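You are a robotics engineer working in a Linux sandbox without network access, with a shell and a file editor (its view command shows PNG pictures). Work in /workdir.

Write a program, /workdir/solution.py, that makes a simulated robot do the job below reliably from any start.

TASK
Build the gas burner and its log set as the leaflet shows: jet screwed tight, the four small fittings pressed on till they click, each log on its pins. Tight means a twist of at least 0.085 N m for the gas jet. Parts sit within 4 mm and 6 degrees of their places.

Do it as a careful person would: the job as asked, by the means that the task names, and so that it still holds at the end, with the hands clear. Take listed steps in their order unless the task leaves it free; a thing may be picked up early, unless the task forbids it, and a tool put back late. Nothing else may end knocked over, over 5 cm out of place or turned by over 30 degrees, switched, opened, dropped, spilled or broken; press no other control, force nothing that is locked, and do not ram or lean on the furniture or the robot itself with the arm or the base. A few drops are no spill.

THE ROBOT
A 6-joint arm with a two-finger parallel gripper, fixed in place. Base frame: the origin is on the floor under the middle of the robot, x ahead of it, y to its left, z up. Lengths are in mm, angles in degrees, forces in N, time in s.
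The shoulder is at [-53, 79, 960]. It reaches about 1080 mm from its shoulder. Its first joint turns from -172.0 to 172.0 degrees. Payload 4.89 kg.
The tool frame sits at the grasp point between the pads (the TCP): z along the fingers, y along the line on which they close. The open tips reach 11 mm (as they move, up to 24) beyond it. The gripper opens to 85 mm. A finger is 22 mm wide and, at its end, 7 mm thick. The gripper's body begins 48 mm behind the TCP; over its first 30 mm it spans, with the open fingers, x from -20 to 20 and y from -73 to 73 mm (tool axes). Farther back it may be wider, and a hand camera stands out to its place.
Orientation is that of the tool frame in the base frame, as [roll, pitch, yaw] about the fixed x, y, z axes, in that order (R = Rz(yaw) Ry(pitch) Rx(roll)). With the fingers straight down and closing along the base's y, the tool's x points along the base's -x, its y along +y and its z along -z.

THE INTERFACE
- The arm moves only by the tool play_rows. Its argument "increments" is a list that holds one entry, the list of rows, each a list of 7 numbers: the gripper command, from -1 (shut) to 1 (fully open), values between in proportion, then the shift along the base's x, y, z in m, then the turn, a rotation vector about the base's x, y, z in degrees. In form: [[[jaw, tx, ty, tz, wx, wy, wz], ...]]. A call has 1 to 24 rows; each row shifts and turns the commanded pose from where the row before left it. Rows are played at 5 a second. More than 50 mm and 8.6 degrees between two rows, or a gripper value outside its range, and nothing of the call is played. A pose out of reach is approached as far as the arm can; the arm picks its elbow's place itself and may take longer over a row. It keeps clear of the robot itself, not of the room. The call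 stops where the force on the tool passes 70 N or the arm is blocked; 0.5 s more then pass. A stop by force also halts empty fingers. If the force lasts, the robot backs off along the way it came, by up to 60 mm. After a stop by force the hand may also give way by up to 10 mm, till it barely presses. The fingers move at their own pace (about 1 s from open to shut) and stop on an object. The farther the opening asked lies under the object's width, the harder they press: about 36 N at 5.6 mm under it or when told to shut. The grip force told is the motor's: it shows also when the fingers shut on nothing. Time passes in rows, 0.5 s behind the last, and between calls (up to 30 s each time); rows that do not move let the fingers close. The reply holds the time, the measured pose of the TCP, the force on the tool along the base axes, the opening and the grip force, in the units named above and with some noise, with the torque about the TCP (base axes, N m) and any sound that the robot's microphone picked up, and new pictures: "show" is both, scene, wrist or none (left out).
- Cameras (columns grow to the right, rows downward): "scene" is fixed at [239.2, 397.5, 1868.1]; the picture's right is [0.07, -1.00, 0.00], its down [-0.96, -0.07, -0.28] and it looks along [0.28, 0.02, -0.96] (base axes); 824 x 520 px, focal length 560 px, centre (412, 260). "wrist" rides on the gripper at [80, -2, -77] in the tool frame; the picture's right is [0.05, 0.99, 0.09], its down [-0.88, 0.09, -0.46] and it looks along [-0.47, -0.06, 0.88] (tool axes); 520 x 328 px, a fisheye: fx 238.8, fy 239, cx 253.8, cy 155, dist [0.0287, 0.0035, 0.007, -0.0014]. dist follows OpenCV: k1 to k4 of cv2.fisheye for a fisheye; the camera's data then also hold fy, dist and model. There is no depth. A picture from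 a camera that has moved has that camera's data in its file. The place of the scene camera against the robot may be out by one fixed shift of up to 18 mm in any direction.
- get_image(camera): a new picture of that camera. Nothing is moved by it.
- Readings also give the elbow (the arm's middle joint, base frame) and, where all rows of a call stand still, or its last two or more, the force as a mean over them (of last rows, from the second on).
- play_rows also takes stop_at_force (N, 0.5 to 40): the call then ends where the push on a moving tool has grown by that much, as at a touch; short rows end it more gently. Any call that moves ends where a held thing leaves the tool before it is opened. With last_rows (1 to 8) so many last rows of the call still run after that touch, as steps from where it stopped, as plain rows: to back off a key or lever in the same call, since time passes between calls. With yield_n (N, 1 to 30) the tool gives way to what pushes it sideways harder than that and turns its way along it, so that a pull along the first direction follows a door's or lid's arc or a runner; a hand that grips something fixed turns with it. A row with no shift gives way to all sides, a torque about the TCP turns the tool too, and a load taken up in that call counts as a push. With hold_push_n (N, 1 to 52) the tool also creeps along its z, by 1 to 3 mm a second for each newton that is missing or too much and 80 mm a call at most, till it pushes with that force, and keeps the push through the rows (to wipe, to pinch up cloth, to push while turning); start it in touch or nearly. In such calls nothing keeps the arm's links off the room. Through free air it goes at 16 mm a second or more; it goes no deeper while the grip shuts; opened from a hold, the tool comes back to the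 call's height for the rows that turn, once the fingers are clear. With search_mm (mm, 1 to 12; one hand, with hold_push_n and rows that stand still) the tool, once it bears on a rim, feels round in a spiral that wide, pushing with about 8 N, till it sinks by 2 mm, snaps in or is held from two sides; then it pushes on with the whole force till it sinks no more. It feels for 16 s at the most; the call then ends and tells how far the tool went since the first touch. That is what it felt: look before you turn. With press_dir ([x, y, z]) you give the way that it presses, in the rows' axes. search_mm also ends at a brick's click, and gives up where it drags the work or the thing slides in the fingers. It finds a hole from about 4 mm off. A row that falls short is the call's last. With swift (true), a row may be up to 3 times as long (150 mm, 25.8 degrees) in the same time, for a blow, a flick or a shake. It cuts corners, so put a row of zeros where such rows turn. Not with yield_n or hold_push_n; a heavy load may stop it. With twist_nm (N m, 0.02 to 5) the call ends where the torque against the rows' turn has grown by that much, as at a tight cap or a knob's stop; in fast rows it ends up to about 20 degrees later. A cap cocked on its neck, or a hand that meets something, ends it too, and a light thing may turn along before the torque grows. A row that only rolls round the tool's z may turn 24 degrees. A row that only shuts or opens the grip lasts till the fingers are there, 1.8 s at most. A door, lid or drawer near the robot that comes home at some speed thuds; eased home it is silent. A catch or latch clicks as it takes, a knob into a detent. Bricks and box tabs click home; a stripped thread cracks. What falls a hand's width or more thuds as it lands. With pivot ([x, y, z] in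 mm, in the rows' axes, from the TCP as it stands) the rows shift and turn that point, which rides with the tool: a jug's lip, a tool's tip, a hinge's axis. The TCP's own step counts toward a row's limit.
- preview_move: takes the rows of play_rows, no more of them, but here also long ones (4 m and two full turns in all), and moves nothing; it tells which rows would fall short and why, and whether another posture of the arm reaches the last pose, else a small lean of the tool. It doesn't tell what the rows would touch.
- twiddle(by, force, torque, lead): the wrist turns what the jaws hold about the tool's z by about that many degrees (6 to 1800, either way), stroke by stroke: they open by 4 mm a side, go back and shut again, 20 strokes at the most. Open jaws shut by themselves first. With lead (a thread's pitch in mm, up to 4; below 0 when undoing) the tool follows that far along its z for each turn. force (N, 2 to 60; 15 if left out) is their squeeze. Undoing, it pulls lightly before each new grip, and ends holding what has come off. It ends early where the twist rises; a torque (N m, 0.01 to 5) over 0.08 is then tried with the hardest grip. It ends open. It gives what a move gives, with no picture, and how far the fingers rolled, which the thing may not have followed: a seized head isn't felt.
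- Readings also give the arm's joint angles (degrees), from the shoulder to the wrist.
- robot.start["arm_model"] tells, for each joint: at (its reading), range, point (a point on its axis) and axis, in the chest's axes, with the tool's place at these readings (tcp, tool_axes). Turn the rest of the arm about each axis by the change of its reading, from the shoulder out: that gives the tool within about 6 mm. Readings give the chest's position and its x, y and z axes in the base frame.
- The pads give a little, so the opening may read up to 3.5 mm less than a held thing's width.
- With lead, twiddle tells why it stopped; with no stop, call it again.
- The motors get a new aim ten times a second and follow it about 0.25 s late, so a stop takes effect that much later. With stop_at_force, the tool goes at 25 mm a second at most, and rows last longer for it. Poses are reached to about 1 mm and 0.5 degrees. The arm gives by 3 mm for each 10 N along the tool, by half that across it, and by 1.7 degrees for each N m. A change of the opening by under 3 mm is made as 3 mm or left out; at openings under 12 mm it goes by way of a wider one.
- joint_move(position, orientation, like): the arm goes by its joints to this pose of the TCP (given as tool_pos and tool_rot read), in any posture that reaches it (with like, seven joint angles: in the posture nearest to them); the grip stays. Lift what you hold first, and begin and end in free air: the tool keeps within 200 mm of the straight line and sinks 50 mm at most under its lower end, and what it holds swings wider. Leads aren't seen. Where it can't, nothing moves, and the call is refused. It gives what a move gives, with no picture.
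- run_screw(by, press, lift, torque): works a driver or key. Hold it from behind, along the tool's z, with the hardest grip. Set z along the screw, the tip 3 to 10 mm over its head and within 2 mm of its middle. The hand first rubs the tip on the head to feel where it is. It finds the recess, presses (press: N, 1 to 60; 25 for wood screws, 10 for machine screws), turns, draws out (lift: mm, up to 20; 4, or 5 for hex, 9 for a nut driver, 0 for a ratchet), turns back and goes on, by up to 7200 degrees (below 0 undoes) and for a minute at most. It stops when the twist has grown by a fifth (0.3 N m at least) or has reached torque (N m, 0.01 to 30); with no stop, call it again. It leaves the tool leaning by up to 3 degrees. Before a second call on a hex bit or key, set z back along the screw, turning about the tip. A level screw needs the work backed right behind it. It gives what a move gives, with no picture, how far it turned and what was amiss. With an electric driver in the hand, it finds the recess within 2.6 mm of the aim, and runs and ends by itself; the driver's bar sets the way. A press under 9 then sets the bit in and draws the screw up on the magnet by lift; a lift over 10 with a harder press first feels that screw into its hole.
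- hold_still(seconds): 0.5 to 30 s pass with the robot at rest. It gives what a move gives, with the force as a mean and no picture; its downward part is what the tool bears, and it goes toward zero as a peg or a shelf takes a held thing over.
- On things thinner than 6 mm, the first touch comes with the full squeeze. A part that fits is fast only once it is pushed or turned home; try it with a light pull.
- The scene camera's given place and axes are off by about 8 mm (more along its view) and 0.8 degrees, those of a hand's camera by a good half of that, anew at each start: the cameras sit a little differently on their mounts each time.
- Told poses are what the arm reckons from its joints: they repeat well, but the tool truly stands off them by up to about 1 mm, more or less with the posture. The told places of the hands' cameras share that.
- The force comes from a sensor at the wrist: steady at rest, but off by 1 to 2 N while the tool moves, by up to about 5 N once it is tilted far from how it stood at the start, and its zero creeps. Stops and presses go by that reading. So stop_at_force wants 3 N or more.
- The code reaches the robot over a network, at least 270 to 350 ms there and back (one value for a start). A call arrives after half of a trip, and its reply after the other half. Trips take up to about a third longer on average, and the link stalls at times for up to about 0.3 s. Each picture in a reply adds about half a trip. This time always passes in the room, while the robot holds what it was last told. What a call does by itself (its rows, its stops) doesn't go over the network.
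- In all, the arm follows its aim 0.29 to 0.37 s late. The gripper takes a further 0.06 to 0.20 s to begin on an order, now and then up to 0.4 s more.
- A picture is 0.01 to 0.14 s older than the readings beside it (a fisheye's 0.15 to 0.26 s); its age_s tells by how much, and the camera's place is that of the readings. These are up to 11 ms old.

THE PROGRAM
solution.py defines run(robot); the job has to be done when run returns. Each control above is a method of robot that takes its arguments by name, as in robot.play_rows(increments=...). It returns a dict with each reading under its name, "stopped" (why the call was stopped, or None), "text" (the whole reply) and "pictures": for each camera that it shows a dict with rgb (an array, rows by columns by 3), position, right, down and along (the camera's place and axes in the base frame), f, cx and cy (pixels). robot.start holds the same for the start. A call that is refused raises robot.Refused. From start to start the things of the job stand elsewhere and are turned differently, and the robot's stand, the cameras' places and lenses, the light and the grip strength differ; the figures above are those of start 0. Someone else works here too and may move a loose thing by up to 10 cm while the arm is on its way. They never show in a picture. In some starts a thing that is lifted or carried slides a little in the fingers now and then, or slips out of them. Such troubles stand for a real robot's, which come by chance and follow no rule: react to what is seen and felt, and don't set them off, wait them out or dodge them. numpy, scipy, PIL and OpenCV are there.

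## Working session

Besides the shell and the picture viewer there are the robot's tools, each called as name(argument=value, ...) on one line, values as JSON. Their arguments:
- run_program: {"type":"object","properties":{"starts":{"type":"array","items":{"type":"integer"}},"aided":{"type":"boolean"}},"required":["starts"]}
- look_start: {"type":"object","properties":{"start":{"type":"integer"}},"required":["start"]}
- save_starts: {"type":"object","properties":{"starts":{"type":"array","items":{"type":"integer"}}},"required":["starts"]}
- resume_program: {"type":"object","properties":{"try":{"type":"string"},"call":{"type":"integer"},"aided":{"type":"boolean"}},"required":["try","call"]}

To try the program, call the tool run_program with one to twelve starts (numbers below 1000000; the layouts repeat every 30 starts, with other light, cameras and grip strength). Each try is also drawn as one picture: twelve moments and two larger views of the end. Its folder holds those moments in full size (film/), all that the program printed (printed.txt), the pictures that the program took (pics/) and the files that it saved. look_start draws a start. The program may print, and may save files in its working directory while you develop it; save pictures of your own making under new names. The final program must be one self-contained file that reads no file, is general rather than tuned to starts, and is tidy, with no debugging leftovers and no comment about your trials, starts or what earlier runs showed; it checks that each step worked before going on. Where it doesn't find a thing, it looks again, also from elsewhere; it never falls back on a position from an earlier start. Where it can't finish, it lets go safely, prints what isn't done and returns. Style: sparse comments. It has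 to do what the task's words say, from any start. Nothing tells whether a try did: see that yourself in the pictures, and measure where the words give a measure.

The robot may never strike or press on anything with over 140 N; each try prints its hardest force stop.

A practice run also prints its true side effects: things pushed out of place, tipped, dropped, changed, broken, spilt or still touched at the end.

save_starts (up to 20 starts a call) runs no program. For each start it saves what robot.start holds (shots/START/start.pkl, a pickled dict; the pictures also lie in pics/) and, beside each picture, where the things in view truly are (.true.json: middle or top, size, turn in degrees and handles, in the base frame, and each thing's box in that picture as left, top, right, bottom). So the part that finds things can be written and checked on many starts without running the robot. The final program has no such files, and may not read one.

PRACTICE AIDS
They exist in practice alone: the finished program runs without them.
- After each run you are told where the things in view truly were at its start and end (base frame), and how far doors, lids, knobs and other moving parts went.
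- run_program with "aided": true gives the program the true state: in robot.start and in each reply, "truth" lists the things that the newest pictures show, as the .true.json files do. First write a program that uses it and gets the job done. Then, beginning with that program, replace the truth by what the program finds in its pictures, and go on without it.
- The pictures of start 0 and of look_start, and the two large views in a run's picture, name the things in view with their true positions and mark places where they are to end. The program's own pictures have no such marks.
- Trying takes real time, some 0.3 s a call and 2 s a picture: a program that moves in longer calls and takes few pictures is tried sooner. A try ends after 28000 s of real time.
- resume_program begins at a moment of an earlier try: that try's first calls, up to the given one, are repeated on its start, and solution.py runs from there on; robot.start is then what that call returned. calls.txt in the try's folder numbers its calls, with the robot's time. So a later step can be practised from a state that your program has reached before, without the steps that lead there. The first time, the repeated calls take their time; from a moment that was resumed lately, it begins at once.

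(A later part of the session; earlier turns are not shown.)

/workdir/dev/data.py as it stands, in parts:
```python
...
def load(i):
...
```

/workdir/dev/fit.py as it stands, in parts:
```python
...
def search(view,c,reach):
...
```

```bash
cd /workdir; cat dev/src/04_finding.py dev/src/05_arm.py
```

```text
# ---------------------------------------------------------------- finding things

# Mean and spread of log brightness against the table, and of log red/green and green/blue against the pan.
TONES = {
    'white': ((0.28, 0.03, 0.07), (0.22, 0.03, 0.04)),
    'shine': ((0.06, 0.01, 0.04), (0.22, 0.025, 0.035)),
    'paper': ((-0.05, 0.03, 0.08), (0.35, 0.03, 0.045)),
    'ash': ((-0.40, 0.07, 0.09), (0.25, 0.035, 0.045)),
    'pan': ((-0.55, 0.0, 0.0), (0.17, 0.02, 0.025)),
    'iron': ((-1.0, 0.04, 0.05), (0.22, 0.04, 0.06)),
    'oak': ((-0.79, 0.27, 0.30), (0.24, 0.05, 0.10)),
    'wood': ((-0.15, 0.23, 0.30), (0.22, 0.05, 0.11)),
    'brass': ((-0.50, 0.26, 0.72), (0.36, 0.08, 0.22)),
    'copper': ((-0.59, 0.55, 0.57), (0.34, 0.12, 0.22)),
    'red': ((-0.59, 0.96, 0.09), (0.25, 0.16, 0.20)),
}


class Palette:
    """Tells the kit's materials from the table, in the light and colour cast of this camera."""

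    def __init__(self, pan, views):
        around = np.stack(np.meshgrid(np.arange(-190, 191, 5.0), np.arange(-140, 141, 5.0), [DECK]), -1)
        beyond = np.maximum(abs(around[..., 0]) - 155, abs(around[..., 1]) - 107)
        deck, table = [np.median(np.vstack([v.shades_at(apply(pan, around[zone])) for v in views]), axis=0)
                       for zone in (beyond < -10, beyond > 20)]
        self.neutral, self.table = deck * (0, 1, 1), (table - deck) * (0, 1, 1)
        self.level = table[0]

    def chance(self, view, tone):
        """Per pixel, how likely it shows this material (or the table)."""
        if not view.chances:
            shades = view.shades - np.float32(self.neutral)
            plain = shades[::2, ::2][view.mask() > 0]
            plain = plain[(abs(plain[:, 1:] - self.table[1:]) < (0.035, 0.05)).all(1), 0]
            shades[..., 0] -= np.percentile(plain, 60) if len(plain) > 800 else self.level

            def density(mean, spread):
                d = ((shades - np.float32(mean)) / np.float32(spread)) ** 2 @ np.ones(3, np.float32)
                return (1 + d / 12) ** -7.5 / np.float32(np.prod(spread))

            table = density(self.table, (0.15, 0.02, 0.032)) \
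                + 0.1 * density(self.table - (0.35, 0, 0), (0.2, 0.028, 0.05))
            kinds = {name: 0.3 * density(*TONES[name]) for name in TONES}
            kit = sum(kinds.values())
            view.chances = {name: np.float16(own / (0.9 * own + 0.1 * kit + table + 0.5)) for name, own in kinds.items()}
            view.chances['table'] = np.float16(table / (table + kit + 0.5))
        return np.float32(view.chances[tone])


class Chart:
    """A level grid over a convex area, onto which pictures are laid."""

    def __init__(self, area, step, margin=0):
        low, high = area.min(0) - margin, area.max(0) + margin + step
        self.xy = np.dstack(np.meshgrid(np.arange(low[0], high[0], step), np.arange(low[1], high[1], step)))
        self.within = cv2.fillConvexPoly(np.zeros(self.xy.shape[:2], np.uint8), np.int32((area - low) / step), 1) > 0
        self.step = step

    def lay(self, views, images, masks, height):
        """The mean of the images on the plane at this height; zero where none sees it."""
        rows, cols = self.within.shape
        coarse = np.dstack(np.meshgrid(np.arange(-2.5, cols + 6, 4), np.arange(-2.5, rows + 6, 4)))
        points = np.dstack([self.xy[0, 0] + coarse * self.step, np.full(coarse.shape[:2], height)])
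        total, weights = 0, 0.02
        for view, image, mask in zip(views, images, masks):
            found = np.dstack([view.project(points), unit(points - view.T[:3, 3])[..., 2] ** 4])
            found = cv2.resize(np.float32(found), None, fx=4, fy=4)[4:4 + rows, 4:4 + cols]
            weight = sample(mask, found[..., :2] / 2) * found[..., 2]
            total = total + np.atleast_3d(sample(image, found[..., :2])) * weight[..., None]
            weights = weights + weight
        return total / weights[..., None]

    def peaks(self, score, count, apart):
        score = np.where(self.within, score, -9)
        for _ in range(count):
            at = np.unravel_index(score.argmax(), score.shape)
            yield at, score[at]
            score[norm(self.xy - self.xy[at], axis=2) < apart] = -9


def disc(centre, radius):
    return np.array([centre[:2] + radius * heading(a)[:2] for a in range(0, 360, 30)])


def resting(name, R):
    """The pose of a part that is turned by R, lies on the plane z = 0 and has its middle over the origin."""
    shape = SHAPES[name]
    return pose([*-(R @ shape.middle)[:2], -(shape.points @ R.T)[:, 2].min()], R)


LIES = {
    'gas jet': [np.eye(3), ry(90)],
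    'igniter button': [np.eye(3), ry(90), ry(180)],
    'pilot hood': [ry(89), np.eye(3)],
    'spark electrode': [ry(90), np.eye(3)],
    'flame sensor': [ry(101), np.eye(3)],
}


@lru_cache(None)
def stencils(name, way, step):
    """Height of a part's widest section, and for each yaw that section and the rim round it."""
    shape, lie = SHAPES[name], resting(name, LIES.get(name, [np.eye(3)])[way])
    n = int((norm(apply(lie, shape.points)[:, :2], axis=1).max() * 1.12 + 12) / step)
    grid = np.dstack(np.meshgrid(*[np.arange(-n, n + 1) * step] * 2))

    def section(T, height):
        return shape.holds(apply(inverse(T), np.dstack([grid, np.full(grid.shape[:2], height)])))

    heights = np.arange(1.0, 54, 2)
    areas = np.array([section(lie, h).sum() for h in heights])
    height = heights[areas > 0.98 * areas.max()].mean()
    upright = abs(lie[2, 2]) > 0.9
    span = 1 if name in LIES and upright else 360 if name in LIES or name == 'burner bar' else 180
    out = []
    for yaw in np.arange(0, span, 15 if name in LIES else 5):
        inside = section(pose(R=rz(yaw)) @ lie, height)
        away = cv2.distanceTransform(np.uint8(~inside), cv2.DIST_L2, 5) * step
        depth = cv2.distanceTransform(np.uint8(inside), cv2.DIST_L2, 5).max() * step
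        rim = (away > 3 + 0.06 * depth) & (away < 10 + 0.2 * depth)
        out.append((pose(R=rz(yaw)) @ lie, np.float32(inside / inside.sum()), np.float32(rim / rim.sum())))
    return height, out


def match(chart, name, way, floor, layer):
    """Candidate poses of a part; layer(height) tells where it looks like the part and like its surroundings."""
    height, turns = stencils(name, way, chart.step)
    like, unlike = cv2.split(layer(floor + height))
    best, which = np.full(like.shape, -9, np.float32), np.zeros(like.shape, int)
    for k, (_, inside, rim) in enumerate(turns):
        score = cv2.filter2D(like, -1, inside, borderType=0) + cv2.filter2D(unlike, -1, rim, borderType=0)
        which[score > best] = k
        best = np.maximum(best, score)
    for at, score in chart.peaks(best, 3, max(12, 0.3 * SHAPES[name].radius)):
        yield shifted(turns[which[at]][0], [*chart.xy[at], floor]), score


def find_pan(views, centre):
    """The pan's pose and the camera's error, from a dark grey oblong on a light, warm ground."""
    chart, images = Chart(disc(centre, 450), 6, 150), []
    for view in views:
        warm = view.shades @ np.float32([1, 1.5, 1.5])
        warm = np.clip(warm - np.percentile(warm[::2, ::2][view.mask() > 0], 70), -1, 0)
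        images.append(np.dstack([-warm, warm]))
    masks = [v.mask() for v in views]
    found = []
    for T, _ in match(chart, 'burner pan', 0, centre[2], lambda z: chart.lay(views, images, masks, z)):
        for flip in (0, 180):
            found.append(calibrate(T @ pose(R=rz(flip)), views, np.eye(4)))
    return max(found, key=lambda f: f[2])


class Table:
    """The table top's height and outline, and the wall along its far edge."""

    def __init__(self, pan, views, palette):
        self.height, chart = pan[2, 3], Chart(disc(pan[:3, 3], 950), 5)
        bare = chart.lay(views, [palette.chance(v, 'table') for v in views], [v.mask() for v in views], self.height)
        solid = cv2.morphologyEx(np.uint8(bare[..., 0] > 0.7), cv2.MORPH_OPEN, np.ones((5, 5)))
        _, labels, stats, _ = cv2.connectedComponentsWithStats(cv2.dilate(solid, np.ones((9, 9))))
        top = (labels == 1 + stats[1:, 4].argmax()) & (solid > 0)
        self.area = cv2.convexHull(np.float32(chart.xy[top]))[:, 0]
        a, b, c, _ = cv2.boxPoints(cv2.minAreaRect(self.area))
        back = unit(min(a - b, c - b, key=norm))
        back *= np.sign(back @ ((a + c) / 2 - SHOULDER[:2]))
        self.wall = np.r_[back, 0], (self.area @ back).max()

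    def inset(self, point):
        return cv2.pointPolygonTest(self.area, (float(point[0]), float(point[1])), True)


def find_leaflet(pan, views, palette, table):
    """The leaflet, from the large patch that it hides of the table top."""
    chart = Chart(table.area, 5, 60)
    images = [1 - 2 * palette.chance(v, 'table') for v in views]
    hidden = chart.lay(views, images, [v.mask([(pan.shape, pan.T)]) for v in views], table.height)[..., 0]
    hidden, found = hidden * chart.within, []
    for T, _ in match(chart, 'leaflet', 0, table.height, lambda z: np.dstack([hidden, -hidden])):
        thing = Thing('leaflet', T)
        if T[:3, 1] @ (thing.middle() - SHOULDER) < 0:
            thing.spin(180)
        found.append((thing, settle(thing, views, (), 20, (9, 6, 4, 3, 2, 1.5))))
    return max(found, key=lambda f: f[1])


def settle(thing, views, others=(), spread=6.0, reaches=(4, 3, 2, 1.5)):
    """Refines the pose of a thing that lies still; returns the share of its outline that agrees."""
    loose = thing.name == 'burner bar' and len(views) > 1
    axes = rz(bearing(thing.T[:3, 0])) if loose else np.eye(3)
    thing.T, agree = fit_pose(thing.shape, thing.T, views, [spread, spread, 3 if loose else 0.05, 4 if loose else 0.05,
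                                                            1.5 if loose else 0.05, 10], others, axes, reaches)
    return agree


def find(name, views, palette, floor, area, known, ways=(0,)):
    """The likeliest place of a part among what the known things leave uncovered, and its worth."""
    shape, others = SHAPES[name], [(t.shape, t.T) for t in known]
    chart = Chart(area, 2 if name in LIES else 3.5, shape.radius)
    masks, images = [v.mask(others) for v in views], []
    for view in views:
        own, table = palette.chance(view, shape.tone), palette.chance(view, 'table')
        images.append(np.dstack([own - table, 0.5 * table - own]))
    best = None, 0
    for way in ways:
        for T, score in match(chart, name, way, floor, lambda z: chart.lay(views, images, masks, z)):
            if score < max(0.2, best[1]):
                break
            for flip in (0, 180) if name == 'burner bar' or name in LIES and abs(T[2, 2]) < 0.9 else (0,):
                thing = Thing(name, T)
                thing.spin(flip)
                worth = score * settle(thing, views, others, 6, (4, 3, 2, 1.5) if name in LIES else (7, 5, 3, 2, 1.5))
                best = max(best, (thing, worth), key=lambda b: b[1])
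    return best


# ---------------------------------------------------------------- the arm

SHOULDER = np.array([60.0, 0.0, 960.0])
UPPER_ARM, FOREARM, SIDE_STEP, WRIST_LINK, TOOL_LENGTH = 425.0, 392.0, 134.0, 100.0, 242.0
STRETCH, FOLD = 814.0, 230.0


def posture(T):
    """Base turn, wrist radius, TCP height and the three wrist angles that give a tool pose."""
    wrist = T[:3, 3] - TOOL_LENGTH * T[:3, 2] - SHOULDER
    base = bearing(wrist) - np.degrees(np.arcsin(min(1, SIDE_STEP / norm(wrist[:2]))))
    out, left = heading(base), heading(base + 90)
    link = unit(np.cross(T[:3, 2], left))
    spin = np.degrees(np.arctan2(T[:3, 1] @ link, -T[:3, 0] @ link))
    return np.array([base, (wrist - WRIST_LINK * link) @ out, T[2, 3],
                     np.degrees(np.arctan2(link[2], link @ out)), angle_between(T[:3, 2], left), spin])


def linkage(q):
    """Tool axes and the three wrist joints' places, from the forearm on, of a posture."""
    base, radius, height, lift, swing, spin = q
    R = rz(base) @ ry(-lift) @ rx(90 - swing) @ ry(180) @ rz(spin)
    link = rz(base) @ ry(-lift)[:, 0]
    first = SHOULDER + radius * heading(base)
    first[2] = height - TOOL_LENGTH * R[2, 2] - WRIST_LINK * link[2]
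    second = first + SIDE_STEP * heading(base + 90)
    return R, np.array([first, second, second + WRIST_LINK * link])


def tool_pose(q):
    """The tool pose of a posture, drawn in as far as the arm's length asks."""
    rise = linkage(q)[1][0, 2] - SHOULDER[2]
    R, joints = linkage([q[0], min(q[1], np.sqrt(max(STRETCH ** 2 - rise ** 2, 0))), *q[2:]])
    return pose(joints[2] + TOOL_LENGTH * R[:, 2], R)


def reachable(T):
    q = posture(T)
    span = norm(linkage(q)[1][0] - SHOULDER)
    return FOLD < span <= STRETCH + 0.01 and q[1] > 150 and abs(q[0]) < 168 and abs(q[5]) < 171 \
        and abs(q[3]) < 75 and 20 < q[4] < 160


def between(A, B, step=45.0, angle=8.0):
    """Poses along the straight way from A to B."""
    d, w = B[:3, 3] - A[:3, 3], turn_vector(B[:3, :3] @ A[:3, :3].T)
    n = max(1, int(np.ceil(max(norm(d) / step, norm(w) / angle))))
    return [pose(A[:3, 3] + d * k / n, turn(w * k / n) @ A[:3, :3]) for k in range(1, n + 1)]


def sweep(a, b):
    """Poses along the even change from one posture to another."""
    change = abs(b - a) * (14, 1, 1, 6, 6, 5.5)
    n = max(1, int(np.ceil(norm(change) / 38)))
    return [tool_pose(a + (b - a) * k / n) for k in range(1, n + 1)]


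class Arm:
    def __init__(self, robot):
        self.robot, self.opening, self.mount = robot, 85.0, np.eye(4)
        self.read(robot.start)
        picture = robot.start['pictures'].get('wrist') or robot.get_image(camera='wrist')['pictures']['wrist']
        self.camera = inverse(self.T) @ View(picture).told

    def read(self, reply):
        self.reply = reply
        self.T = pose(reply['tool_pos'], Rotation.from_euler('xyz', reply['tool_rot'], degrees=True).as_matrix())
        self.force, self.torque = np.array(reply['ft_force']), np.array(reply['ft_torque'])
        self.width = reply['width']
        return reply['stopped']

    def play(self, steps, **options):
        """Plays steps of shift and turn; returns why the arm stopped early, if it did."""
        jaw = float(np.clip(self.opening / 42.5 - 1, -1, 1))
        rows = [[jaw, *(float(v) / 1000 for v in s[:3]), *(float(v) for v in s[3:])] for s in steps]
        options.setdefault('show', 'none')
        for k in range(0, len(rows), 24):
            stop = self.read(self.robot.play_rows(increments=[rows[k:k + 24]], **options))
            if stop:
                return stop
        return None

    def follow(self, poses, **options):
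        steps, last = [], self.T
        for target in poses:
            for T in between(last, target, 48.0, 8.4):
                steps.append([*(T[:3, 3] - last[:3, 3]), *turn_vector(T[:3, :3] @ last[:3, :3].T)])
                last = T
        return self.play(steps + [np.zeros(6)], **options)

    def line(self, T, step=20.0, **options):
        return self.follow(between(self.T, T, step, 5.0), **options)

    def trim(self, T):
        """Takes out what is left of the error, in the whole steps that the arm resolves."""
        for _ in range(3):
            d, w = T[:3, 3] - self.T[:3, 3], turn_vector(T[:3, :3] @ self.T[:3, :3].T)
            step = np.r_[np.round(d) * (abs(d) > 0.62), np.round(2 * w) / 2 * (abs(w) > 0.3)]
            if not step.any():
                return
            n = int(max(norm(d) / 10, norm(w) / 3)) + 1
            self.play([step / n] * n + [np.zeros(6)])

    def slide(self, d, step, force=None):
        """A straight shift that ends early at a touch of the given force."""
        n = max(1, int(np.ceil(norm(d) / step - 1e-6)))
        options = {'stop_at_force': force} if force else {}
        return self.play([np.r_[np.asarray(d) / n, 0, 0, 0]] * n, **options)

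    def jaws(self, opening):
        self.opening = opening
        return self.play([np.zeros(6)] * 3)

    def look(self):
        picture = self.robot.get_image(camera='wrist')['pictures']['wrist']
        return View(picture, self.T, self.width).again(self.mount)

    def aimed(self, target, distance, R):
        """The tool pose with axes R whose camera looks at the target."""
        return pose(target - R @ (self.camera[:3, 3] + distance * self.camera[:3, 2]), R)


def backed(T, distance):
    return shifted(T, -distance * T[:3, 2])


def raised(T, height):
    return tool_pose(posture(shifted(T, height * UP)))


def hand_axes(side, pitch=0.0):
    """Fingers down with the camera toward the given bearing, then swung toward that side."""
    return rz(side) @ rx(180) @ ry(pitch)


# ---------------------------------------------------------------- clearance

def box_gap(boxes, points):
    """Least signed distance of the points from any of the boxes."""
    d = abs(points[:, None] - boxes.mean(1)) - (boxes[:, 1] - boxes[:, 0]) / 2
    return (norm(np.maximum(d, 0), axis=2) + np.minimum(d.max(2), 0)).min()


CORNERS = np.array(list(itertools.product((0, 1), repeat=3)))


def corners(boxes, T):
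    return apply(T, boxes[:, CORNERS, (0, 1, 2)].reshape(-1, 3))


class Room:
    """The table, the wall behind it and what stands on it."""

    FAR = 30.0

    def __init__(self, table, things):
        self.table, self.things = table, things

    def bounds_gap(self, points, floor=True):
        gap = self.table.wall[1] - (points @ self.table.wall[0]).max()
        return min(gap, points[:, 2].min() - self.table.height) if floor else gap

    def gap(self, boxes, T, floor=True):
        points, back = corners(boxes, T), inverse(T)
        gap = min(self.FAR, self.bounds_gap(points, floor))
        for thing in self.things:
            if gap < 0:
                break
            if box_gap(boxes, apply(back, thing.middle())[None]) - thing.shape.radius > gap:
                continue
            skin = apply(back @ thing.T, thing.shape.skin())
            skin = skin[((skin > boxes[:, 0].min(0) - gap) & (skin < boxes[:, 1].max(0) + gap)).all(1)]
            if len(skin):
                gap = min(gap, box_gap(boxes, skin))
            if gap < 4 and thing.shape.holds(apply(inverse(thing.T), points)).any():
                gap = min(gap, -1)
        return gap

    def arm_gap(self, T):
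        first, second, third = linkage(posture(T))[1]
        inward = unit(SHOULDER - first)
        balls = np.array([first, second, third, (first + second) / 2, (second + third) / 2,
                          first + 90 * inward, first + 180 * inward])
        gap = min(self.FAR, self.bounds_gap(balls) - 65)
        for thing in self.things:
            if norm(balls - thing.middle(), axis=1).min() - thing.shape.radius - 65 < gap:
                skin = apply(thing.T, thing.shape.skin()[::3])
                gap = min(gap, norm(skin[:, None] - balls, axis=2).min() - 65)
        return gap

    def finger_gap(self, T, width):
        return self.gap(hand_boxes(round(width))[:4], T, floor=False)

    def body_gap(self, T, width):
        return min(self.gap(hand_boxes(round(width))[4:], T), self.arm_gap(T))

    def hand_gap(self, T, width):
        return min(self.gap(hand_boxes(round(width)), T), self.arm_gap(T))
```

```bash
cd /workdir; cat dev/src/06_grasps.py dev/src/07_bench.py dev/src/08_hands.py
```

```text
# ---------------------------------------------------------------- grasps

# Width between the pads, the point to hold, and how far below it the fingertips may reach.
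Hold = namedtuple('Hold', 'width contact depth')
HOLDS = {
    'gas jet': Hold(18, (0, 0, 8), 6),
    'igniter button': Hold(23.6, (0, 0, 11), 8.5),
    'pilot hood': Hold(16.8, (0, 0, 9.5), 7),
    'spark electrode': Hold(16.8, (0, 0, 10.5), 7),
    'flame sensor': Hold(16.6, (0, 0, 9), 7),
    'burner bar': Hold(25.6, (40, 0, 15), 7),
    'grate bar': Hold(17.4, (0, 0, 51), 8),
    'oak log': Hold(46, (0, 0, 14.6), 11),
    'ash log': Hold(40, (0, 0, 15), 11),
    'birch log': Hold(28.6, (0, 0, 10.8), 8),
    'charred log': Hold(28.8, (0, 0, 10.8), 8),
}
Grasp = namedtuple('Grasp', 'cost T opening')
Plan = namedtuple('Plan', 'cost grasp seat')


def pad_pose(contact, R, along, depth, width, opening, floor):
    """The tool pose with axes R whose pads straddle a line through the contact, centred on it."""
    down = unit(R[:, 2] - (R[:, 2] @ along) * along)
    lean = R[:, 2] @ along
    slope = max(abs(lean), 1e-3) / (R[:, 2] @ down)
    corner = np.array([11 * np.sign(R[:, 0] @ down), 0, tip_reach(width)])
    if abs(lean) < 1e-3:
        corner[0] = 0

    def placed(h):
        span = -h * slope + min(h / slope, 22 / (R[:, 2] @ down) - h * slope)
        return pose(contact + h * down - along * np.sign(lean) * (abs(lean) >= 1e-3) * span / 2 - R @ corner, R)

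    lowest = min(corners(hand_boxes(round(w))[:4], placed(depth))[:, 2].min() for w in (width, opening))
    depth += min(0, lowest - floor) / -down[2]
    return placed(depth), depth


def grasps(thing, floor, rolls=(0,)):
    """Ways to take a part as it lies, the handiest first."""
    hold, T = HOLDS[thing.name], thing.T
    small = thing.name in LIES
    upright = small and abs(T[2, 2]) > 0.8
    pitches = (0, 15, -15, 25, -25, 35, -35, 40, -40, 45, -45, 50, -50, 55, -55, 60, -60)
    if upright:
        lines = [heading(bearing(T[:3, 0]) + a) for a in range(30, 390, 60 if thing.name == 'gas jet' else 20)]
    else:
        lines = [sign * T[:3, 2 if small else 0] for sign in (1, -1)]
    shifts = (0,) if small else (0, -12, 12, -25, 25, -40, 40)
    out = []
    for along, pitch, shift, roll, margin in itertools.product(lines, pitches, shifts, rolls, (7, 4)):
        across = unit(np.cross(along, UP))
        R = np.array([along, across, np.cross(along, across)]).T @ rx(roll) @ ry(pitch)
        contact, opening = apply(T, hold.contact) + shift * along, hold.width + 2 * margin
        for _ in range(3):
            grasp, depth = pad_pose(contact, R, along, hold.depth + abs(pitch) / 15, hold.width, opening, floor + 1.8)
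            if not small or upright or R[:, 2] @ T[:3, 2] > -0.3:
                break
            # The fingertips must not reach far past the foot of a part that is to be stood up.
            contact = contact - T[:3, 2] * (2.5 + corners(hand_boxes(round(hold.width))[:2], inverse(T) @ grasp)[:, 2].min())
        if depth > 3:
            cost = abs(pitch) / 15 + abs(shift) / 8 + abs(roll) / 4 + (7 - margin) / 2
            out.append(Grasp(cost + max(0, 6 - depth), grasp, opening))
    return sorted(out, key=lambda g: g.cost)


def tightness(room, poses, opening):
    """A cost for how close the hand comes to things at these poses; infinite where it cannot go."""
    cost = 0
    for T in poses:
        body = room.body_gap(T, opening) if reachable(T) else 0
        finger = room.finger_gap(T, opening) if body > 5 else 0
        if finger < 1:
            return np.inf
        cost = max(cost, max(0, 16 - body) / 3 + max(0, 4 - finger) * 1.5)
    return cost


def awkwardness(T):
    """A cost for setting a part down with the hand at this pose."""
    if not reachable(T):
        return np.inf
    q = posture(T)
    return abs(q[3]) / 20 + abs(q[4] - 90) / 20 + max(0, abs(q[5]) - 130) / 10 + 8 * max(0, -T[2, 0])


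def setting(room, name, held, seats, limit):
    """The cost and number of the handiest seat for a part that is held so."""
    best = limit, None
    for cost, k in sorted((awkwardness(seat @ held), k) for k, seat in enumerate(seats)):
        if cost >= best[0]:
            break
        there, T = Room(room.table, room.things + [Thing(name, seats[k])]), seats[k] @ held
        cost += tightness(there, [T, shifted(T, 25 * UP)], HOLDS[name].width + 9)
        best = min(best, (cost, k), key=lambda b: b[0])
    return best


def plan(room, thing, seats, options, limit=30, settings=None):
    """The best of the grasps that serve both to take the part and to put it on one of the seats."""
    rest = Room(room.table, [t for t in room.things if t is not thing])
    best, settings, most = None, {} if settings is None else settings, limit
    for k, grasp in enumerate(options):
        if grasp.cost + settings.get(k, [0])[0] >= limit or not reachable(grasp.T):
            continue
        held = inverse(thing.T) @ grasp.T
        if any(seat[2, :3] @ held[:3, 2] < -0.4 for seat in seats):
            cost = grasp.cost + tightness(room, [backed(grasp.T, d) for d in (0, 20, 40)], grasp.opening)
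            if cost < limit and k not in settings:
                settings[k] = setting(rest, thing.name, held, seats, most - grasp.cost)
            if cost < limit and settings[k][1] is not None and cost + settings[k][0] < limit:
                limit = cost + settings[k][0]
                best = Plan(limit, grasp, seats[settings[k][1]])
    return best


# ---------------------------------------------------------------- moving about and looking

SEARCH_ORDER = ['oak log', 'ash log', 'burner bar', 'grate bar', 'grate bar', 'birch log', 'birch log', 'charred log',
                'igniter button', 'flame sensor', 'pilot hood', 'spark electrode', 'gas jet']
SURE = 0.35


class Bench:
    """What the robot knows of the table, and how it moves over it."""

    def __init__(self, robot):
        self.robot, self.arm = robot, Arm(robot)
        self.things, self.mounted = [], []
        self.pan = self.table = self.palette = None
        self.load = self.held = None

    def room(self, *without):
        return Room(self.table, [t for t in self.things if t is not self.load and t not in without])

    def scenery(self, *without):
        return [(t.shape, self.arm.T @ self.held if t is self.load else t.T) for t in self.things if t not in without]

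    def gap(self, T):
        room = self.room()
        gap = room.hand_gap(T, self.arm.width)
        return min(gap, room.gap(self.load.shape.boxes, T @ self.held)) if self.load else gap

    def overhang(self, T):
        """How far the fingers and their load reach below the TCP."""
        points = corners(hand_boxes(round(self.arm.width))[:4], T)
        if self.load:
            points = np.vstack([points, apply(T @ self.held, self.load.shape.points)])
        return T[2, 3] - points[:, 2].min()

    def route(self, goal):
        a, b = posture(self.arm.T), posture(goal)
        ends = [min(self.gap(T), 8) - 1.5 for T in (self.arm.T, goal)]
        if norm(goal[:3, 3] - self.arm.T[:3, 3]) < 70 and abs(a - b)[3:].max() < 25:
            path = between(self.arm.T, goal, 15, 4)
            if all(self.gap(T) > min(ends) for T in path):
                return path
        for height, radius in sorted(itertools.product((90, 120, 155, 200, 250, 310), (999, 600, 480, 380)),
                                     key=lambda v: v[0] - v[1] / 3):
            over = [np.r_[q[:2], max(q[2], self.table.height + height + self.overhang(T)), q[3:]]
                    for q, T in ((a, self.arm.T), (b, goal))]
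            inner = [np.r_[q[0], min(q[1], radius), q[2:]] for q in over]
            legs = [sweep(p, q) for p, q in zip([a, over[0], *inner, over[1]], [over[0], *inner, over[1], b])]
            needs = ends[0], ends[0], 18, ends[1], ends[1]
            if all(self.gap(T) > needs[k] for k in (2, 1, 3, 0, 4) for T in legs[k]):
                return sum(legs, [])
        raise Trouble('no free way for the arm')

    def go(self, goal):
        stop = self.arm.follow(self.route(goal))
        if stop or norm(self.arm.T[:3, 3] - goal[:3, 3]) > 6:
            raise Trouble(f'the arm stopped on its way ({stop})')

    def view_of(self, target, distance, side=None, pitch=20):
        """Takes a picture of a point from the nearest free pose to the one asked."""
        side = bearing(self.arm.T[:3, 0]) if side is None else side
        changes = itertools.product(range(-165, 181, 15), range(-60, 21, 10), (0, 30, 60, 110))
        for veer, lean, more in sorted(changes, key=lambda c: abs(c[0]) / 3 + abs(c[1]) + c[2] / 2):
            T = self.arm.aimed(target, distance + more, hand_axes(side + veer, pitch + lean))
            if reachable(T) and T[2, 3] - self.overhang(T) > self.table.height + 45 and self.gap(T) > 22:
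                self.go(T)
                return self.arm.look()
        raise Trouble('no free place to look from')

    def overview(self):
        """Pictures from along an arc high over the table."""
        scene = View(self.robot.start['pictures']['scene']).T
        centre = scene[:3, 3] + scene[:3, 2] * (SHOULDER[2] - 220 - scene[2, 3]) / scene[2, 2]
        turns = bearing(centre - SHOULDER) + np.array([-60, -42, -24, -6, 12, 30, 48])
        views = []
        for b in turns if bearing(self.arm.T[:3, 3] - SHOULDER) < turns[3] else turns[::-1]:
            T = pose(SHOULDER + 620 * heading(b) + 80 * UP, hand_axes(b - 90))
            if self.table:
                self.go(T)
            else:
                self.arm.follow(sweep(posture(self.arm.T), posture(T)))
            views.append(self.arm.look())
        return views, centre

    def survey(self):
        views, centre = self.overview()
        T, self.arm.mount, agree = find_pan(views, centre)
        if agree < 0.5:
            raise Trouble('the burner pan is not to be seen')
        self.pan, self.palette = Thing('burner pan', T), Palette(T, views)
        self.table = Table(T, views, self.palette)
        self.things = [self.pan, find_leaflet(self.pan, views, self.palette, self.table)[0]]
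        inward = bearing(SHOULDER - self.pan.middle())
        for x, y, distance, side, pitch in ((-70, -20, 215, -120, 25), (70, -20, 215, -60, -5), (0, 0, 280, -20, 25),
                                            (-60, -40, 235, 20, -15), (80, -30, 215, 70, 25), (0, -20, 235, 130, 5)):
            views.append(self.view_of(apply(T, (x, y, DECK)), distance, inward + side, pitch))
        for reaches in (9, 7, 5, 4, 3, 2), (2, 1.5, 1.5):
            self.pan.T, self.arm.mount, agree = calibrate(self.pan.T, views, self.arm.mount, (), reaches)
        note('pan', self.pan.T[:3, 3], agree, 'mount', self.arm.mount[:3, 3], turn_vector(self.arm.mount[:3, :3]))  #DBG
        views = [v.again(self.arm.mount) for v in views]
        self.palette = Palette(self.pan.T, views)
        self.table = Table(self.pan.T, views, self.palette)
        self.things[1] = find_leaflet(self.pan, views, self.palette, self.table)[0]
        for name in SEARCH_ORDER + ['wooden rest']:
            thing, worth = find(name, views, self.palette, self.table.height, self.table.area, self.things)
            note(name, worth, thing and off(thing))  #DBG
            if worth > SURE or thing and name == 'wooden rest':
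                self.things.append(thing)

    def spot(self, thing, views, area):
        """Looks for a loose part in the pictures; tells whether it is there."""
        known = [t for t in self.things if t is not thing and t.name != 'wooden rest']
        ways = range(len(LIES.get(thing.name, [0])))
        found, worth = find(thing.name, views, self.palette, self.table.height, area, known, ways)
        note('spot', thing.name, worth, found and off(found))  #DBG
        if worth > SURE:
            thing.T = found.T
        return worth > SURE

    def locate(self, thing):
        """Finds a loose part from close by, wherever it has got to."""
        for _ in range(4):
            place = thing.middle()
            views = [self.view_of(place, 160 + 0.5 * thing.shape.radius)]
            side = bearing(self.arm.T[:3, 0])
            if thing.name == 'burner bar':
                views += [self.view_of(apply(thing.T, (x, 0, 10)), 190, side + x, -5) for x in (-90, 90)]
            if not self.spot(thing, views, disc(place, 40)):
                views += [self.view_of(place, 300, side + veer) for veer in (0, 90)]
                if not self.spot(thing, views, disc(place, 200)) \
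                        and not self.spot(thing, self.overview()[0], self.table.area):
                    break
            elif norm(thing.middle() - place) < 25:
                return
        raise Trouble(f'the {thing.name} is not to be seen')

    def assembly(self):
        """The pan and what is mounted on it, as one shape."""
        return Shape(*[Solid(s.tone, apply(inverse(self.pan.T) @ t.T, s.points), s.trust)
                       for t in [self.pan] + self.mounted for s in t.shape.solids])

    def register(self, views):
        """Fits the pan and what is on it to fresh pictures."""
        others = self.scenery(self.pan, *self.mounted)
        T, agree = fit_pose(self.assembly(), self.pan.T, views, (2, 2, 0.6, 0.02, 0.02, 0.6), others,
                            reaches=(4, 3, 2, 1.5))
        change = T @ inverse(self.pan.T)
        note('register', T[:3, 3] - self.pan.T[:3, 3], turn_vector(change[:3, :3]), agree)  #DBG
        for thing in [self.pan] + self.mounted:
            thing.T = change @ thing.T
        return agree


# ---------------------------------------------------------------- handling

# A part's place in the pan's frame, and how far above it the part is clear of its pins.
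Place = namedtuple('Place', 'name x y z yaw entry')
PLACES = [
    Place('gas jet', -122, SPINE, 22.2, None, 8),
    Place('burner bar', 0, SPINE, 34, 0, 12),
    *[Place(name, x, STUD_ROW, 20.2, None, 10) for name, x in STUDS.items()],
    *[Place('grate bar', x, SPINE, DECK, 90, 14) for x in (-80, 80)],
    Place('ash log', 0, SPINE - 45, 71, 0, 22.5),
    Place('oak log', 0, SPINE + 45, 71, 0, 22.5),
    Place('birch log', -79, SPINE, 105.2, 115, 15),
    Place('birch log', 79, SPINE, 105.2, 65, 15),
    Place('charred log', 0, SPINE, 105.2, 90, 15),
]
HANDY = 6, 9


class Hands(Bench):
    def grip(self, thing, grasp):
        """Takes hold of a part if it is still where it was seen."""
        arm, held, before = self.arm, inverse(grasp.T) @ thing.T, thing.middle()
        arm.jaws(grasp.opening)
        self.go(backed(grasp.T, 35))
        view = arm.look()
        agree = settle(thing, [view], self.scenery(thing), 2)
        note('last look', agree, thing.middle() - before, off(thing))  #DBG
        draw(view, [(thing.shape, thing.T)], 'last')  #DBG
        if agree < 0.35 or norm(thing.middle() - before) > 4:
            return False
        T = shifted(grasp.T, thing.middle() - before)
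        arm.trim(backed(T, 35))
        if not arm.slide(T[:3, 3] - arm.T[:3, 3], 5, 7):
            arm.trim(T)
            held = shifted(held, (T[:3, 3] - arm.T[:3, 3]) @ T[:3, :3] * (1, 0, 1))
            arm.jaws(0)
            note('gripped', arm.width, arm.force, arm.T[:3, 3] - T[:3, 3])  #DBG
            if -5 < arm.width - HOLDS[thing.name].width < 3:
                self.load, self.held = thing, held
                arm.slide(25 * UP, 8)
                note('lifted', arm.width, arm.force, arm.torque)  #DBG
                return True
            arm.jaws(grasp.opening)
        arm.line(backed(T, 40))
        return False

    def release(self, margin=5):
        """Opens the fingers a little and draws the hand back."""
        arm, thing = self.arm, self.load
        thing.T = arm.T @ self.held
        arm.jaws(HOLDS[thing.name].width + 2 * margin)
        self.load = None
        arm.line(backed(arm.T, 40), 10)

    def put(self, T):
        """Sets the held part down on the table."""
        arm = self.arm
        self.go(shifted(T, 20 * UP) @ inverse(self.held))
        self.measure(arm.look())
        arm.trim(shifted(T, 6 * UP) @ inverse(self.held))
        arm.slide(-8 * UP, 1.5, 3)
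        note('put', (arm.T @ self.held)[2, 3] - T[2, 3], arm.force)  #DBG
        self.release()

    def free_spots(self, thing):
        """Places on the table with room round them, the best first."""
        chart = Chart(self.table.area, 10, 20)
        free = np.uint8(chart.within)
        inset = cv2.distanceTransform(free, cv2.DIST_L2, 5) * chart.step
        for other in self.room(thing).things:
            outline = cv2.convexHull(np.int32((apply(other.T, other.shape.points)[:, :2] - chart.xy[0, 0]) / chart.step))
            cv2.fillConvexPoly(free, outline, 0)
        free[~chart.within] = 1
        space = cv2.distanceTransform(free, cv2.DIST_L2, 5) * chart.step - 0.6 * thing.shape.radius
        score = 100 + np.minimum(space, 90) - 0.2 * np.maximum(abs(norm(chart.xy - SHOULDER[:2], axis=2) - 620), 100) \
            - 0.03 * norm(chart.xy - thing.middle()[:2], axis=2)
        score[(inset < 0.6 * thing.shape.radius + 45) | (space < 20)] = 0
        return [np.r_[chart.xy[at], self.table.height] for at, worth in chart.peaks(score, 10, 70) if worth > 0]

    def ways(self, thing, place):
        options = grasps(thing, self.table.height)
        if thing.name == 'gas jet':
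            return [g for g in options if g.T[2, 2] < -0.999]
        if thing.name == 'burner bar':
            tab = apply(thing.T, (122, 0, 12))
            return [g for g in options if 55 < apply(inverse(g.T), tab)[0] < 88]
        return options

    def stages(self, thing, place):
        """Poses on the table from which the part can well be taken to its place."""
        lie = min(LIES.get(thing.name, [np.eye(3)]), key=lambda R: abs(R[2, 2] - thing.T[2, 2]))
        lie = resting(thing.name, lie if thing.name not in LIES else thing.T[:3, :3])
        options = self.ways(Thing(thing.name, shifted(lie, self.table.height * UP)), place)
        room, found, settings = self.room(thing), [], {}
        for spot, yaw in itertools.product(self.free_spots(thing), range(0, 360, 30)):
            move = pose(spot, rz(yaw)) @ pose(-self.table.height * UP)
            there = Thing(thing.name, pose(spot, rz(yaw)) @ lie)
            if room.gap(thing.shape.boxes, there.T, False) > 12:
                onward = plan(Room(self.table, room.things + [there]), there, self.seats(place),
                              [g._replace(T=move @ g.T) for g in options], HANDY[thing.name in LIES], settings)
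                found += [there.T] * bool(onward)
            if len(found) > 7:
                break
        return found

    def fetch(self, thing, place):
        """Moves a part to where it is easier to take."""
        found = plan(self.room(), thing, self.stages(thing, place), grasps(thing, self.table.height, (0, 10, -10)))
        note('fetch', thing.name, found and (found.cost, posture(found.grasp.T).round(), found.seat[:3, 3]))  #DBG
        if not found:
            raise Trouble(f'the {thing.name} cannot be reached')
        if self.grip(thing, found.grasp):
            self.put(found.seat)

    def measure(self, view):
        """Fits the held part to a picture."""
        tool, thing = self.arm.T, self.load
        T, agree = fit_pose(thing.shape, tool @ self.held, [view], (1.5, 0.6, 1, 0.7, 2, 1), self.scenery(thing),
                            tool[:3, :3], (4, 3, 2, 1.5), apply(tool, (0, 0, 16)))
        held = inverse(tool) @ T
        note('measure', apply(held, thing.shape.middle) - apply(self.held, thing.shape.middle), turn_vector(held[:3, :3] @ self.held[:3, :3].T), agree)  #DBG
        self.held = held
        return agree

    def seats(self, place):
        yaws = range(0, 360, 15) if place.yaw is None else [place.yaw + a for a in (0, 180)]
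        loose = pose(4 * UP if place.name in STUDS else (0, 0, 0))
        return [self.pan.T @ loose @ pose(place[1:4], rz(a)) for a in yaws[:1 if place.name == 'burner bar' else None]]

    def nearest_seat(self, place):
        """The seat that asks the least turn of the held part."""
        R = (self.arm.T @ self.held)[:3, :3]
        if place.yaw is None:
            tilt = unit(np.cross(R[:, 2], UP)) * angle_between(R[:, 2], UP)
            return pose(apply(self.pan.T, place[1:4]), turn(tilt) @ R)
        return max(self.seats(place), key=lambda seat: seat[:3, 0] @ R[:, 0])

    def align(self, place, height):
        arm = self.arm
        for _ in range(3):
            view = arm.look()
            self.register([view])
            self.measure(view)
            draw(view, [(self.load.shape, arm.T @ self.held), (self.assembly(), self.pan.T)], 'align')  #DBG
            goal = shifted(self.nearest_seat(place), height * UP) @ inverse(self.held)
            far = norm(goal[:3, 3] - arm.T[:3, 3])
            arm.trim(goal)
            note('aligned', far, arm.T[:3, 3] - goal[:3, 3], turn_vector(arm.T[:3, :3] @ goal[:3, :3].T))  #DBG
            if far < 1.5:
                break

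    def height(self, place):
        """How far the held part is above its seat."""
        return (self.arm.T @ self.held)[2, 3] - self.pan.T[2, 3] - place.z
```

```bash
cd /workdir; cat dev/e1.py; echo ------; cat dev/e2.py; echo -----; cat runs/020_start0/printed.txt | cut -c1-220 | tail -120; ls runs/020_start0 runs/020_start0/pics | head -100
```

```text
def run(robot):
    job = Hands(Spy(robot)); arm = job.arm
    restore(job, STATE)
    job.mounted[-1].T = job.pan.T @ pose((0, SPINE, 34))
    place = PLACES[5]
    thing = carry(job, place)
    creep(job, place, 32, 55)
    snapshot(job)
    arm.slide(12 * UP, 2)
    job.release(); job.mounted.append(thing)
    thing.T = job.pan.T @ pose(place[1:4])
    snapshot(job)
    place = PLACES[2]
    thing = carry(job, place)
    creep(job, place, 30, 6)
    snapshot(job)
------


def run(robot):
    job = Hands(Spy(robot)); arm = job.arm
    restore(job, STATE)
    bar = job.mounted[-1]; bar.T = job.pan.T @ pose((0, SPINE, 34))
    out = []
    ax = bearing(job.pan.T[:3, 0])
    for x, side, pitch, d in ((122, -90, -30, 150), (122, 0, -30, 150), (115, -45, 0, 150), (100, -90, 28, 190), (-122, -90, -30, 150), (-122, -150, -30, 150), (-115, -90, 0, 150), (0, -90, 28, 190), (0, -90, -20, 160), (-100, -90, 28, 190)):
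        v = job.view_of(apply(job.pan.T, (x, SPINE, 42)), d, ax + side, pitch)
        job.register([v])
        out.append((v, job.pan.T))
        draw(v, [], 'bar', 2)
    pickle.dump([(dict(rgb=v.rgb, f=v.f[0], fy=v.f[1], cx=v.c[0], cy=v.c[1], dist=v.k, model='fisheye', position=v.T[:3, 3], right=v.T[:3, 0], down=v.T[:3, 1], along=v.T[:3, 2]), v.tool, arm.width, P) for v, P in out], open('views.pkl', 'wb'))
-----
[119 356s cpu0] spot igniter button 1.27 off [-0.9  0.1 -0.1] yaw -146.0 tilt 0
[119 356s cpu1] plan igniter button 0.00 [  9. 432. 765.   0.  90. 100.] [ 17. 445. 789.  -0.  90.  55.]
[123 368s cpu1] last look 0.99 [ 0.06 -0.11  0.  ] off [-0.8  0.  -0.1] yaw -146.0 tilt 0
[127 376s cpu1] gripped 23.70 [0.2 0.1 0.5] [ 0.04 -0.1   0.08]
[128 378s cpu1] lifted 23.70 [-0.1 -0.3 -0.1] [ 0.06  0.   -0.02]
[130 382s cpu1] register [0.4  0.18 0.12] [-0.    0.   -0.04] 0.82
[130 382s cpu1] measure [-0.48  0.04  0.25] [-0.01 -0.93  0.03] 1.00
[132 385s cpu1] aligned 3.56 [-0.49 -0.06  0.32] [-0.05  0.25  0.  ]
[133 385s cpu1] register [0.02 0.01 0.04] [-0.    0.   -0.01] 0.85
[133 385s cpu1] measure [-0.    0.34  0.1 ] [-0.03 -0.37  0.01] 1.00
[133 385s cpu1] aligned 0.49 [-0.38  0.26  0.18] [-0.25 -0.07  0.  ]
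[135 388s cpu1] register [-0.05 -0.01 -0.13] [-0.  0. -0.] 0.76
[135 388s cpu1] measure [ 0.18 -0.31 -0.09] [ 0.05  0.16 -0.  ] 0.95
[135 388s cpu1] aligned 0.63 [-0.51  0.2   0.3 ] [-0.19  0.1  -0.  ]
[135 388s cpu1] snapshot 
[136 390s cpu1] 12.41 [ 0.2 -0.5  0.9] [0.08 0.05 0.  ] 23.70
[137 391s cpu1] 11.51 [ 0.1 -0.2  0.6] [0.03 0.03 0.01] 23.70
[138 393s cpu1] 10.51 [ 0.2 -0.4  0.7] [0.06 0.04 0.  ] 23.70
[139 395s cpu1] 9.31 [0.3 0.  0.5] [0.   0.06 0.  ] 23.70
[140 396s cpu1] 8.41 [0.4 0.  0.9] [0.   0.02 0.  ] 23.70
[141 398s cpu1] 7.91 [ 1.2 -0.5  2.1] [ 0.   -0.04  0.01] 23.70
[142 399s cpu1] 7.91 [ 3.3 -0.1  3.3] [ 0.03 -0.06  0.01] 23.70
[143 401s cpu1] 5.81 [ 0.9 -0.8  0.8] [0.02 0.01 0.01] 23.70
[144 402s cpu1] 4.61 [ 1.2 -2.3  1. ] [-0.04 -0.05  0.01] 23.70
[145 404s cpu1] 4.21 [ 3.  -0.9  1.5] [-0.01 -0.11  0.01] 23.70
[146 406s cpu1] 2.71 [ 2.8 -1.1  1.1] [-0.04 -0.13  0.  ] 23.70
[147 407s cpu1] 1.61 [ 3.4 -0.7  1.2] [-0.04 -0.07  0.01] 23.70
[148 409s cpu1] 1.11 [ 3.4 -0.8  1.3] [-0.05 -0.07  0.01] 23.70
[149 411s cpu1] 0.51 [ 3.1 -0.7  3. ] [-0.02 -0.1   0.02] 23.70
[150 412s cpu1] 0.51 [ 2.5 -0.7  5.2] [-0.04 -0.08  0.02] 23.70
[151 414s cpu1] 0.41 [ 1.8 -0.9  7.7] [-0.05 -0.07  0.  ] 23.70
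[152 415s cpu1] 0.41 [ 1.3 -1.3 10.1] [-0.02 -0.05  0.  ] 23.70
[153 417s cpu1] 0.41 [ 0.6 -1.1 12.6] [-0.05 -0.05  0.01] 23.70
[154 419s cpu1] 0.31 [ 0.3 -1.3 15.2] [-0.06  0.    0.01] 23.70
[155 420s cpu1] 0.31 [-0.2 -1.4 17.5] [-0.09  0.    0.01] 23.70
[156 422s cpu1] 0.31 [-1.1 -2.1 20.1] [-0.04  0.02  0.01] 23.70
[157 423s cpu1] -0.09 [-1.9 -2.1 21.9] [-0.03  0.01  0.01] 23.70
[158 425s cpu1] -0.49 [-1.7 -2.2 22.1] [-0.05  0.06  0.02] 23.00
[159 427s cpu1] -1.59 [-1.9 -2.3 22.9] [-0.05  0.04  0.01] 23.70
[160 428s cpu1] -2.19 [-2.3 -2.2 23.9] [-0.09  0.06  0.02] 23.70
[161 430s cpu1] -2.69 [-2.5 -2.1 24.9] [-0.1   0.08  0.01] 23.70
[162 431s cpu1] -3.79 [-2.9 -2.4 25.6] [-0.07  0.08  0.02] 23.70
[163 433s cpu1] -4.59 [-2.9 -2.6 25.8] [-0.05  0.08  0.02] 23.70
[164 435s cpu1] -5.39 [-3.  -2.4 25.9] [-0.06  0.07  0.02] 23.70
[165 436s cpu1] -5.99 [-3.2 -2.6 26.2] [-0.04  0.05  0.01] 23.70
[166 438s cpu1] -6.89 [-3.1 -2.5 26.8] [-0.05  0.07  0.02] 23.70
[167 439s cpu1] -7.79 [-5.2 -3.3 32.2] [-0.21  0.14 -0.08] 23.70
[168 439s cpu1] snapshot 
[171 446s cpu1] snapshot 
[173 452s cpu2] spot pilot hood 1.30 off [ 0.2  0.6 -0.2] yaw 69.0 tilt 89
[173 452s cpu2] plan pilot hood 5.46 [-18. 663. 766.   2.  51. -87.] [ 58. 488. 784.  -6. 140. -82.]
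[177 462s cpu2] last look 0.94 [-0.26 -0.44  0.  ] off [-0.   0.1 -0.2] yaw 69.0 tilt 89
[181 470s cpu2] gripped 16.60 [-0.8 -1.8  2.7] [ 0.4  -0.53 -0.45]
[182 472s cpu2] lifted 16.60 [-0.9 -1.6  1.9] [-0.03 -0.04 -0.09]
[185 481s cpu2] register [-0.52 -0.05 -0.21] [-0.   -0.    0.13] 0.93
[185 481s cpu2] measure [0.57 0.24 0.12] [ 0.07 -0.4   0.24] 1.00
[187 485s cpu2] aligned 4.21 [0.21 0.56 0.4 ] [-0.09 -0.18 -0.01]
[188 485s cpu3] register [-0.07 -0.08  0.06] [-0.   -0.    0.01] 0.91
[188 485s cpu3] measure [-0.12  0.2  -0.06] [0.02 0.04 0.16] 0.95
[188 485s cpu3] aligned 0.63 [0.06 0.56 0.27] [-0.01 -0.3   0.  ]
[190 487s cpu3] register [-0.01  0.11 -0.05] [-0.01  0.   -0.02] 0.90
[190 487s cpu3] measure [-0.06 -0.14 -0.1 ] [-0.01  0.05 -0.09] 1.00
[190 487s cpu3] aligned 0.52 [0.06 0.51 0.12] [-0.1  -0.29 -0.  ]
[190 487s cpu3] snapshot 
[191 489s cpu3] 12.24 [ 0.4 -2.2  0.8] [0.36 0.12 0.15] 16.60
[192 491s cpu3] 11.34 [ 0.4 -2.2  0.7] [0.34 0.13 0.15] 16.60
[193 493s cpu3] 10.14 [ 0.4 -2.2  1. ] [0.35 0.15 0.16] 16.60
[194 494s cpu3] 9.14 [ 0.8 -2.1  0.9] [0.32 0.17 0.1 ] 16.60
[195 496s cpu3] 8.44 [ 0.4 -2.4  1.1] [0.38 0.17 0.16] 16.60
[196 497s cpu3] 7.34 [-0.2 -2.1  1.1] [0.34 0.1  0.2 ] 16.60
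[197 499s cpu3] 6.34 [ 0.5 -2.3  1.1] [0.37 0.17 0.16] 16.60
[198 500s cpu3] 5.24 [ 0.4 -2.4  1.2] [0.39 0.15 0.17] 16.60
[199 502s cpu3] 4.34 [ 0.3 -2.4  1. ] [0.37 0.12 0.18] 16.60
[200 504s cpu3] 3.34 [ 0.4 -2.8  1. ] [0.4  0.15 0.21] 16.60
[201 505s cpu3] 2.24 [ 0.2 -2.7  0.8] [0.39 0.11 0.21] 16.60
[202 507s cpu3] 1.74 [ 0.6 -2.9  2.9] [0.36 0.1  0.2 ] 16.60
[203 508s cpu3] 1.77 [ 0.6 -3.1  4.1] [0.34 0.07 0.19] 16.60
[204 510s cpu3] 1.61 [ 0.3 -3.7  7. ] [0.32 0.06 0.18] 16.60
[205 510s cpu3] snapshot 
runs/020_start0:
calls.txt
d0123_last.jpg
d0130_align.jpg
d0133_align.jpg
d0135_align.jpg
d0168_touch.jpg
d0177_last.jpg
d0185_align.jpg
d0188_align.jpg
d0190_align.jpg
d0205_touch.jpg
film
film.png
log.pkl
pics
printed.txt
s0135.pkl
s0168.pkl
s0171.pkl
s0190.pkl
s0205.pkl
solution.py

runs/020_start0/pics:
149_wrist.json
149_wrist.png
151_wrist.json
151_wrist.png
155_wrist.json
155_wrist.png
163_wrist.json
163_wrist.png
166_wrist.json
166_wrist.png
168_wrist.json
168_wrist.png
204_wrist.json
204_wrist.png
209_wrist.json
209_wrist.png
214_wrist.json
214_wrist.png
222_wrist.json
222_wrist.png
226_wrist.json
226_wrist.png
228_wrist.json
228_wrist.png
243_wrist.json
243_wrist.png
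```

```bash
cd /workdir; python3 - <<'E'
import pickle
L=pickle.load(open('runs/020_start0/log.pkl','rb'))
import re
seen=set()
for n,name,k,r in L:
    t=r.get('text','')
    if 146<=n<=160 and name=='play_rows':
        t=re.sub(r'truth.*','',t,flags=re.S)
        if n in(150,157): print(n,t)
    if re.search('sound|click|thud|micro',t): print('SOUND',n,t[:600])
    for x in r: seen.add(x)
print(seen)
E
tail -5 runs/020_start0/calls.txt; ls start0/pics shots | head -50
```

```text
150 time_s: 412.1
tool_pos: [539.7, 291.6, 786.2]
tool_rot: [180.0, -0.9, 142.6]
ft_force: [2.5, -0.7, 5.2]
mean force: [2.55, -0.78, 5.17]
ft_torque: [-0.04, -0.08, 0.02]
width: 23.7
gripper_force: 35.6
joint angles: [17.2, 28.2, 0.0, 113.0, 140.6, 89.3, 54.6]
elbow: [249.9, 66.0, 1335.1]
joints allow a turn about the tool's z of: [120.0, -230.0]
chest position: [0.1, 0.0, 959.9]
chest axes: [[1.0, 0.0, 0.0], [0.0, 1.0, 0.0001], [0.0, -0.0001, 1.0]]
157 time_s: 423.4
tool_pos: [540.1, 291.6, 785.6]
tool_rot: [180.0, -0.9, 142.6]
ft_force: [-1.9, -2.1, 21.9]
mean force: [-1.58, -2.08, 21.89]
ft_torque: [-0.03, 0.01, 0.01]
width: 23.7
gripper_force: 36.0
joint angles: [17.2, 28.4, 0.0, 112.9, 140.7, 89.3, 54.6]
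elbow: [251.1, 66.0, 1334.1]
joints allow a turn about the tool's z of: [120.0, -230.0]
chest position: [-0.3, -0.1, 959.9]
chest axes: [[1.0, 0.0, 0.0004], [0.0, 1.0, 0.0003], [-0.0004, -0.0003, 1.0]]
{'joint angles', 'text', 'width', 'taken', 'mean force', 'elbow', 'gripper_force', 'chest axes', 'ft_force', 'tool_pos', 'stopped', 'tool_rot', 'truth', 'chest position', 'ft_torque', 'time_s', "joints allow a turn about the tool's z of"}
201 505.2 s play_rows
202 506.8 s play_rows
203 508.4 s play_rows
204 510.0 s play_rows
205 510.4 s get_image
shots:
0
1
10
11
12
13
14
15
16
17
18
19
2
20
21
22
23
24
25
26
27
28
29
3
4
5
6
7
8
9

start0/pics:
000_scene.json
000_scene.png
000_wrist.json
000_wrist.png
```

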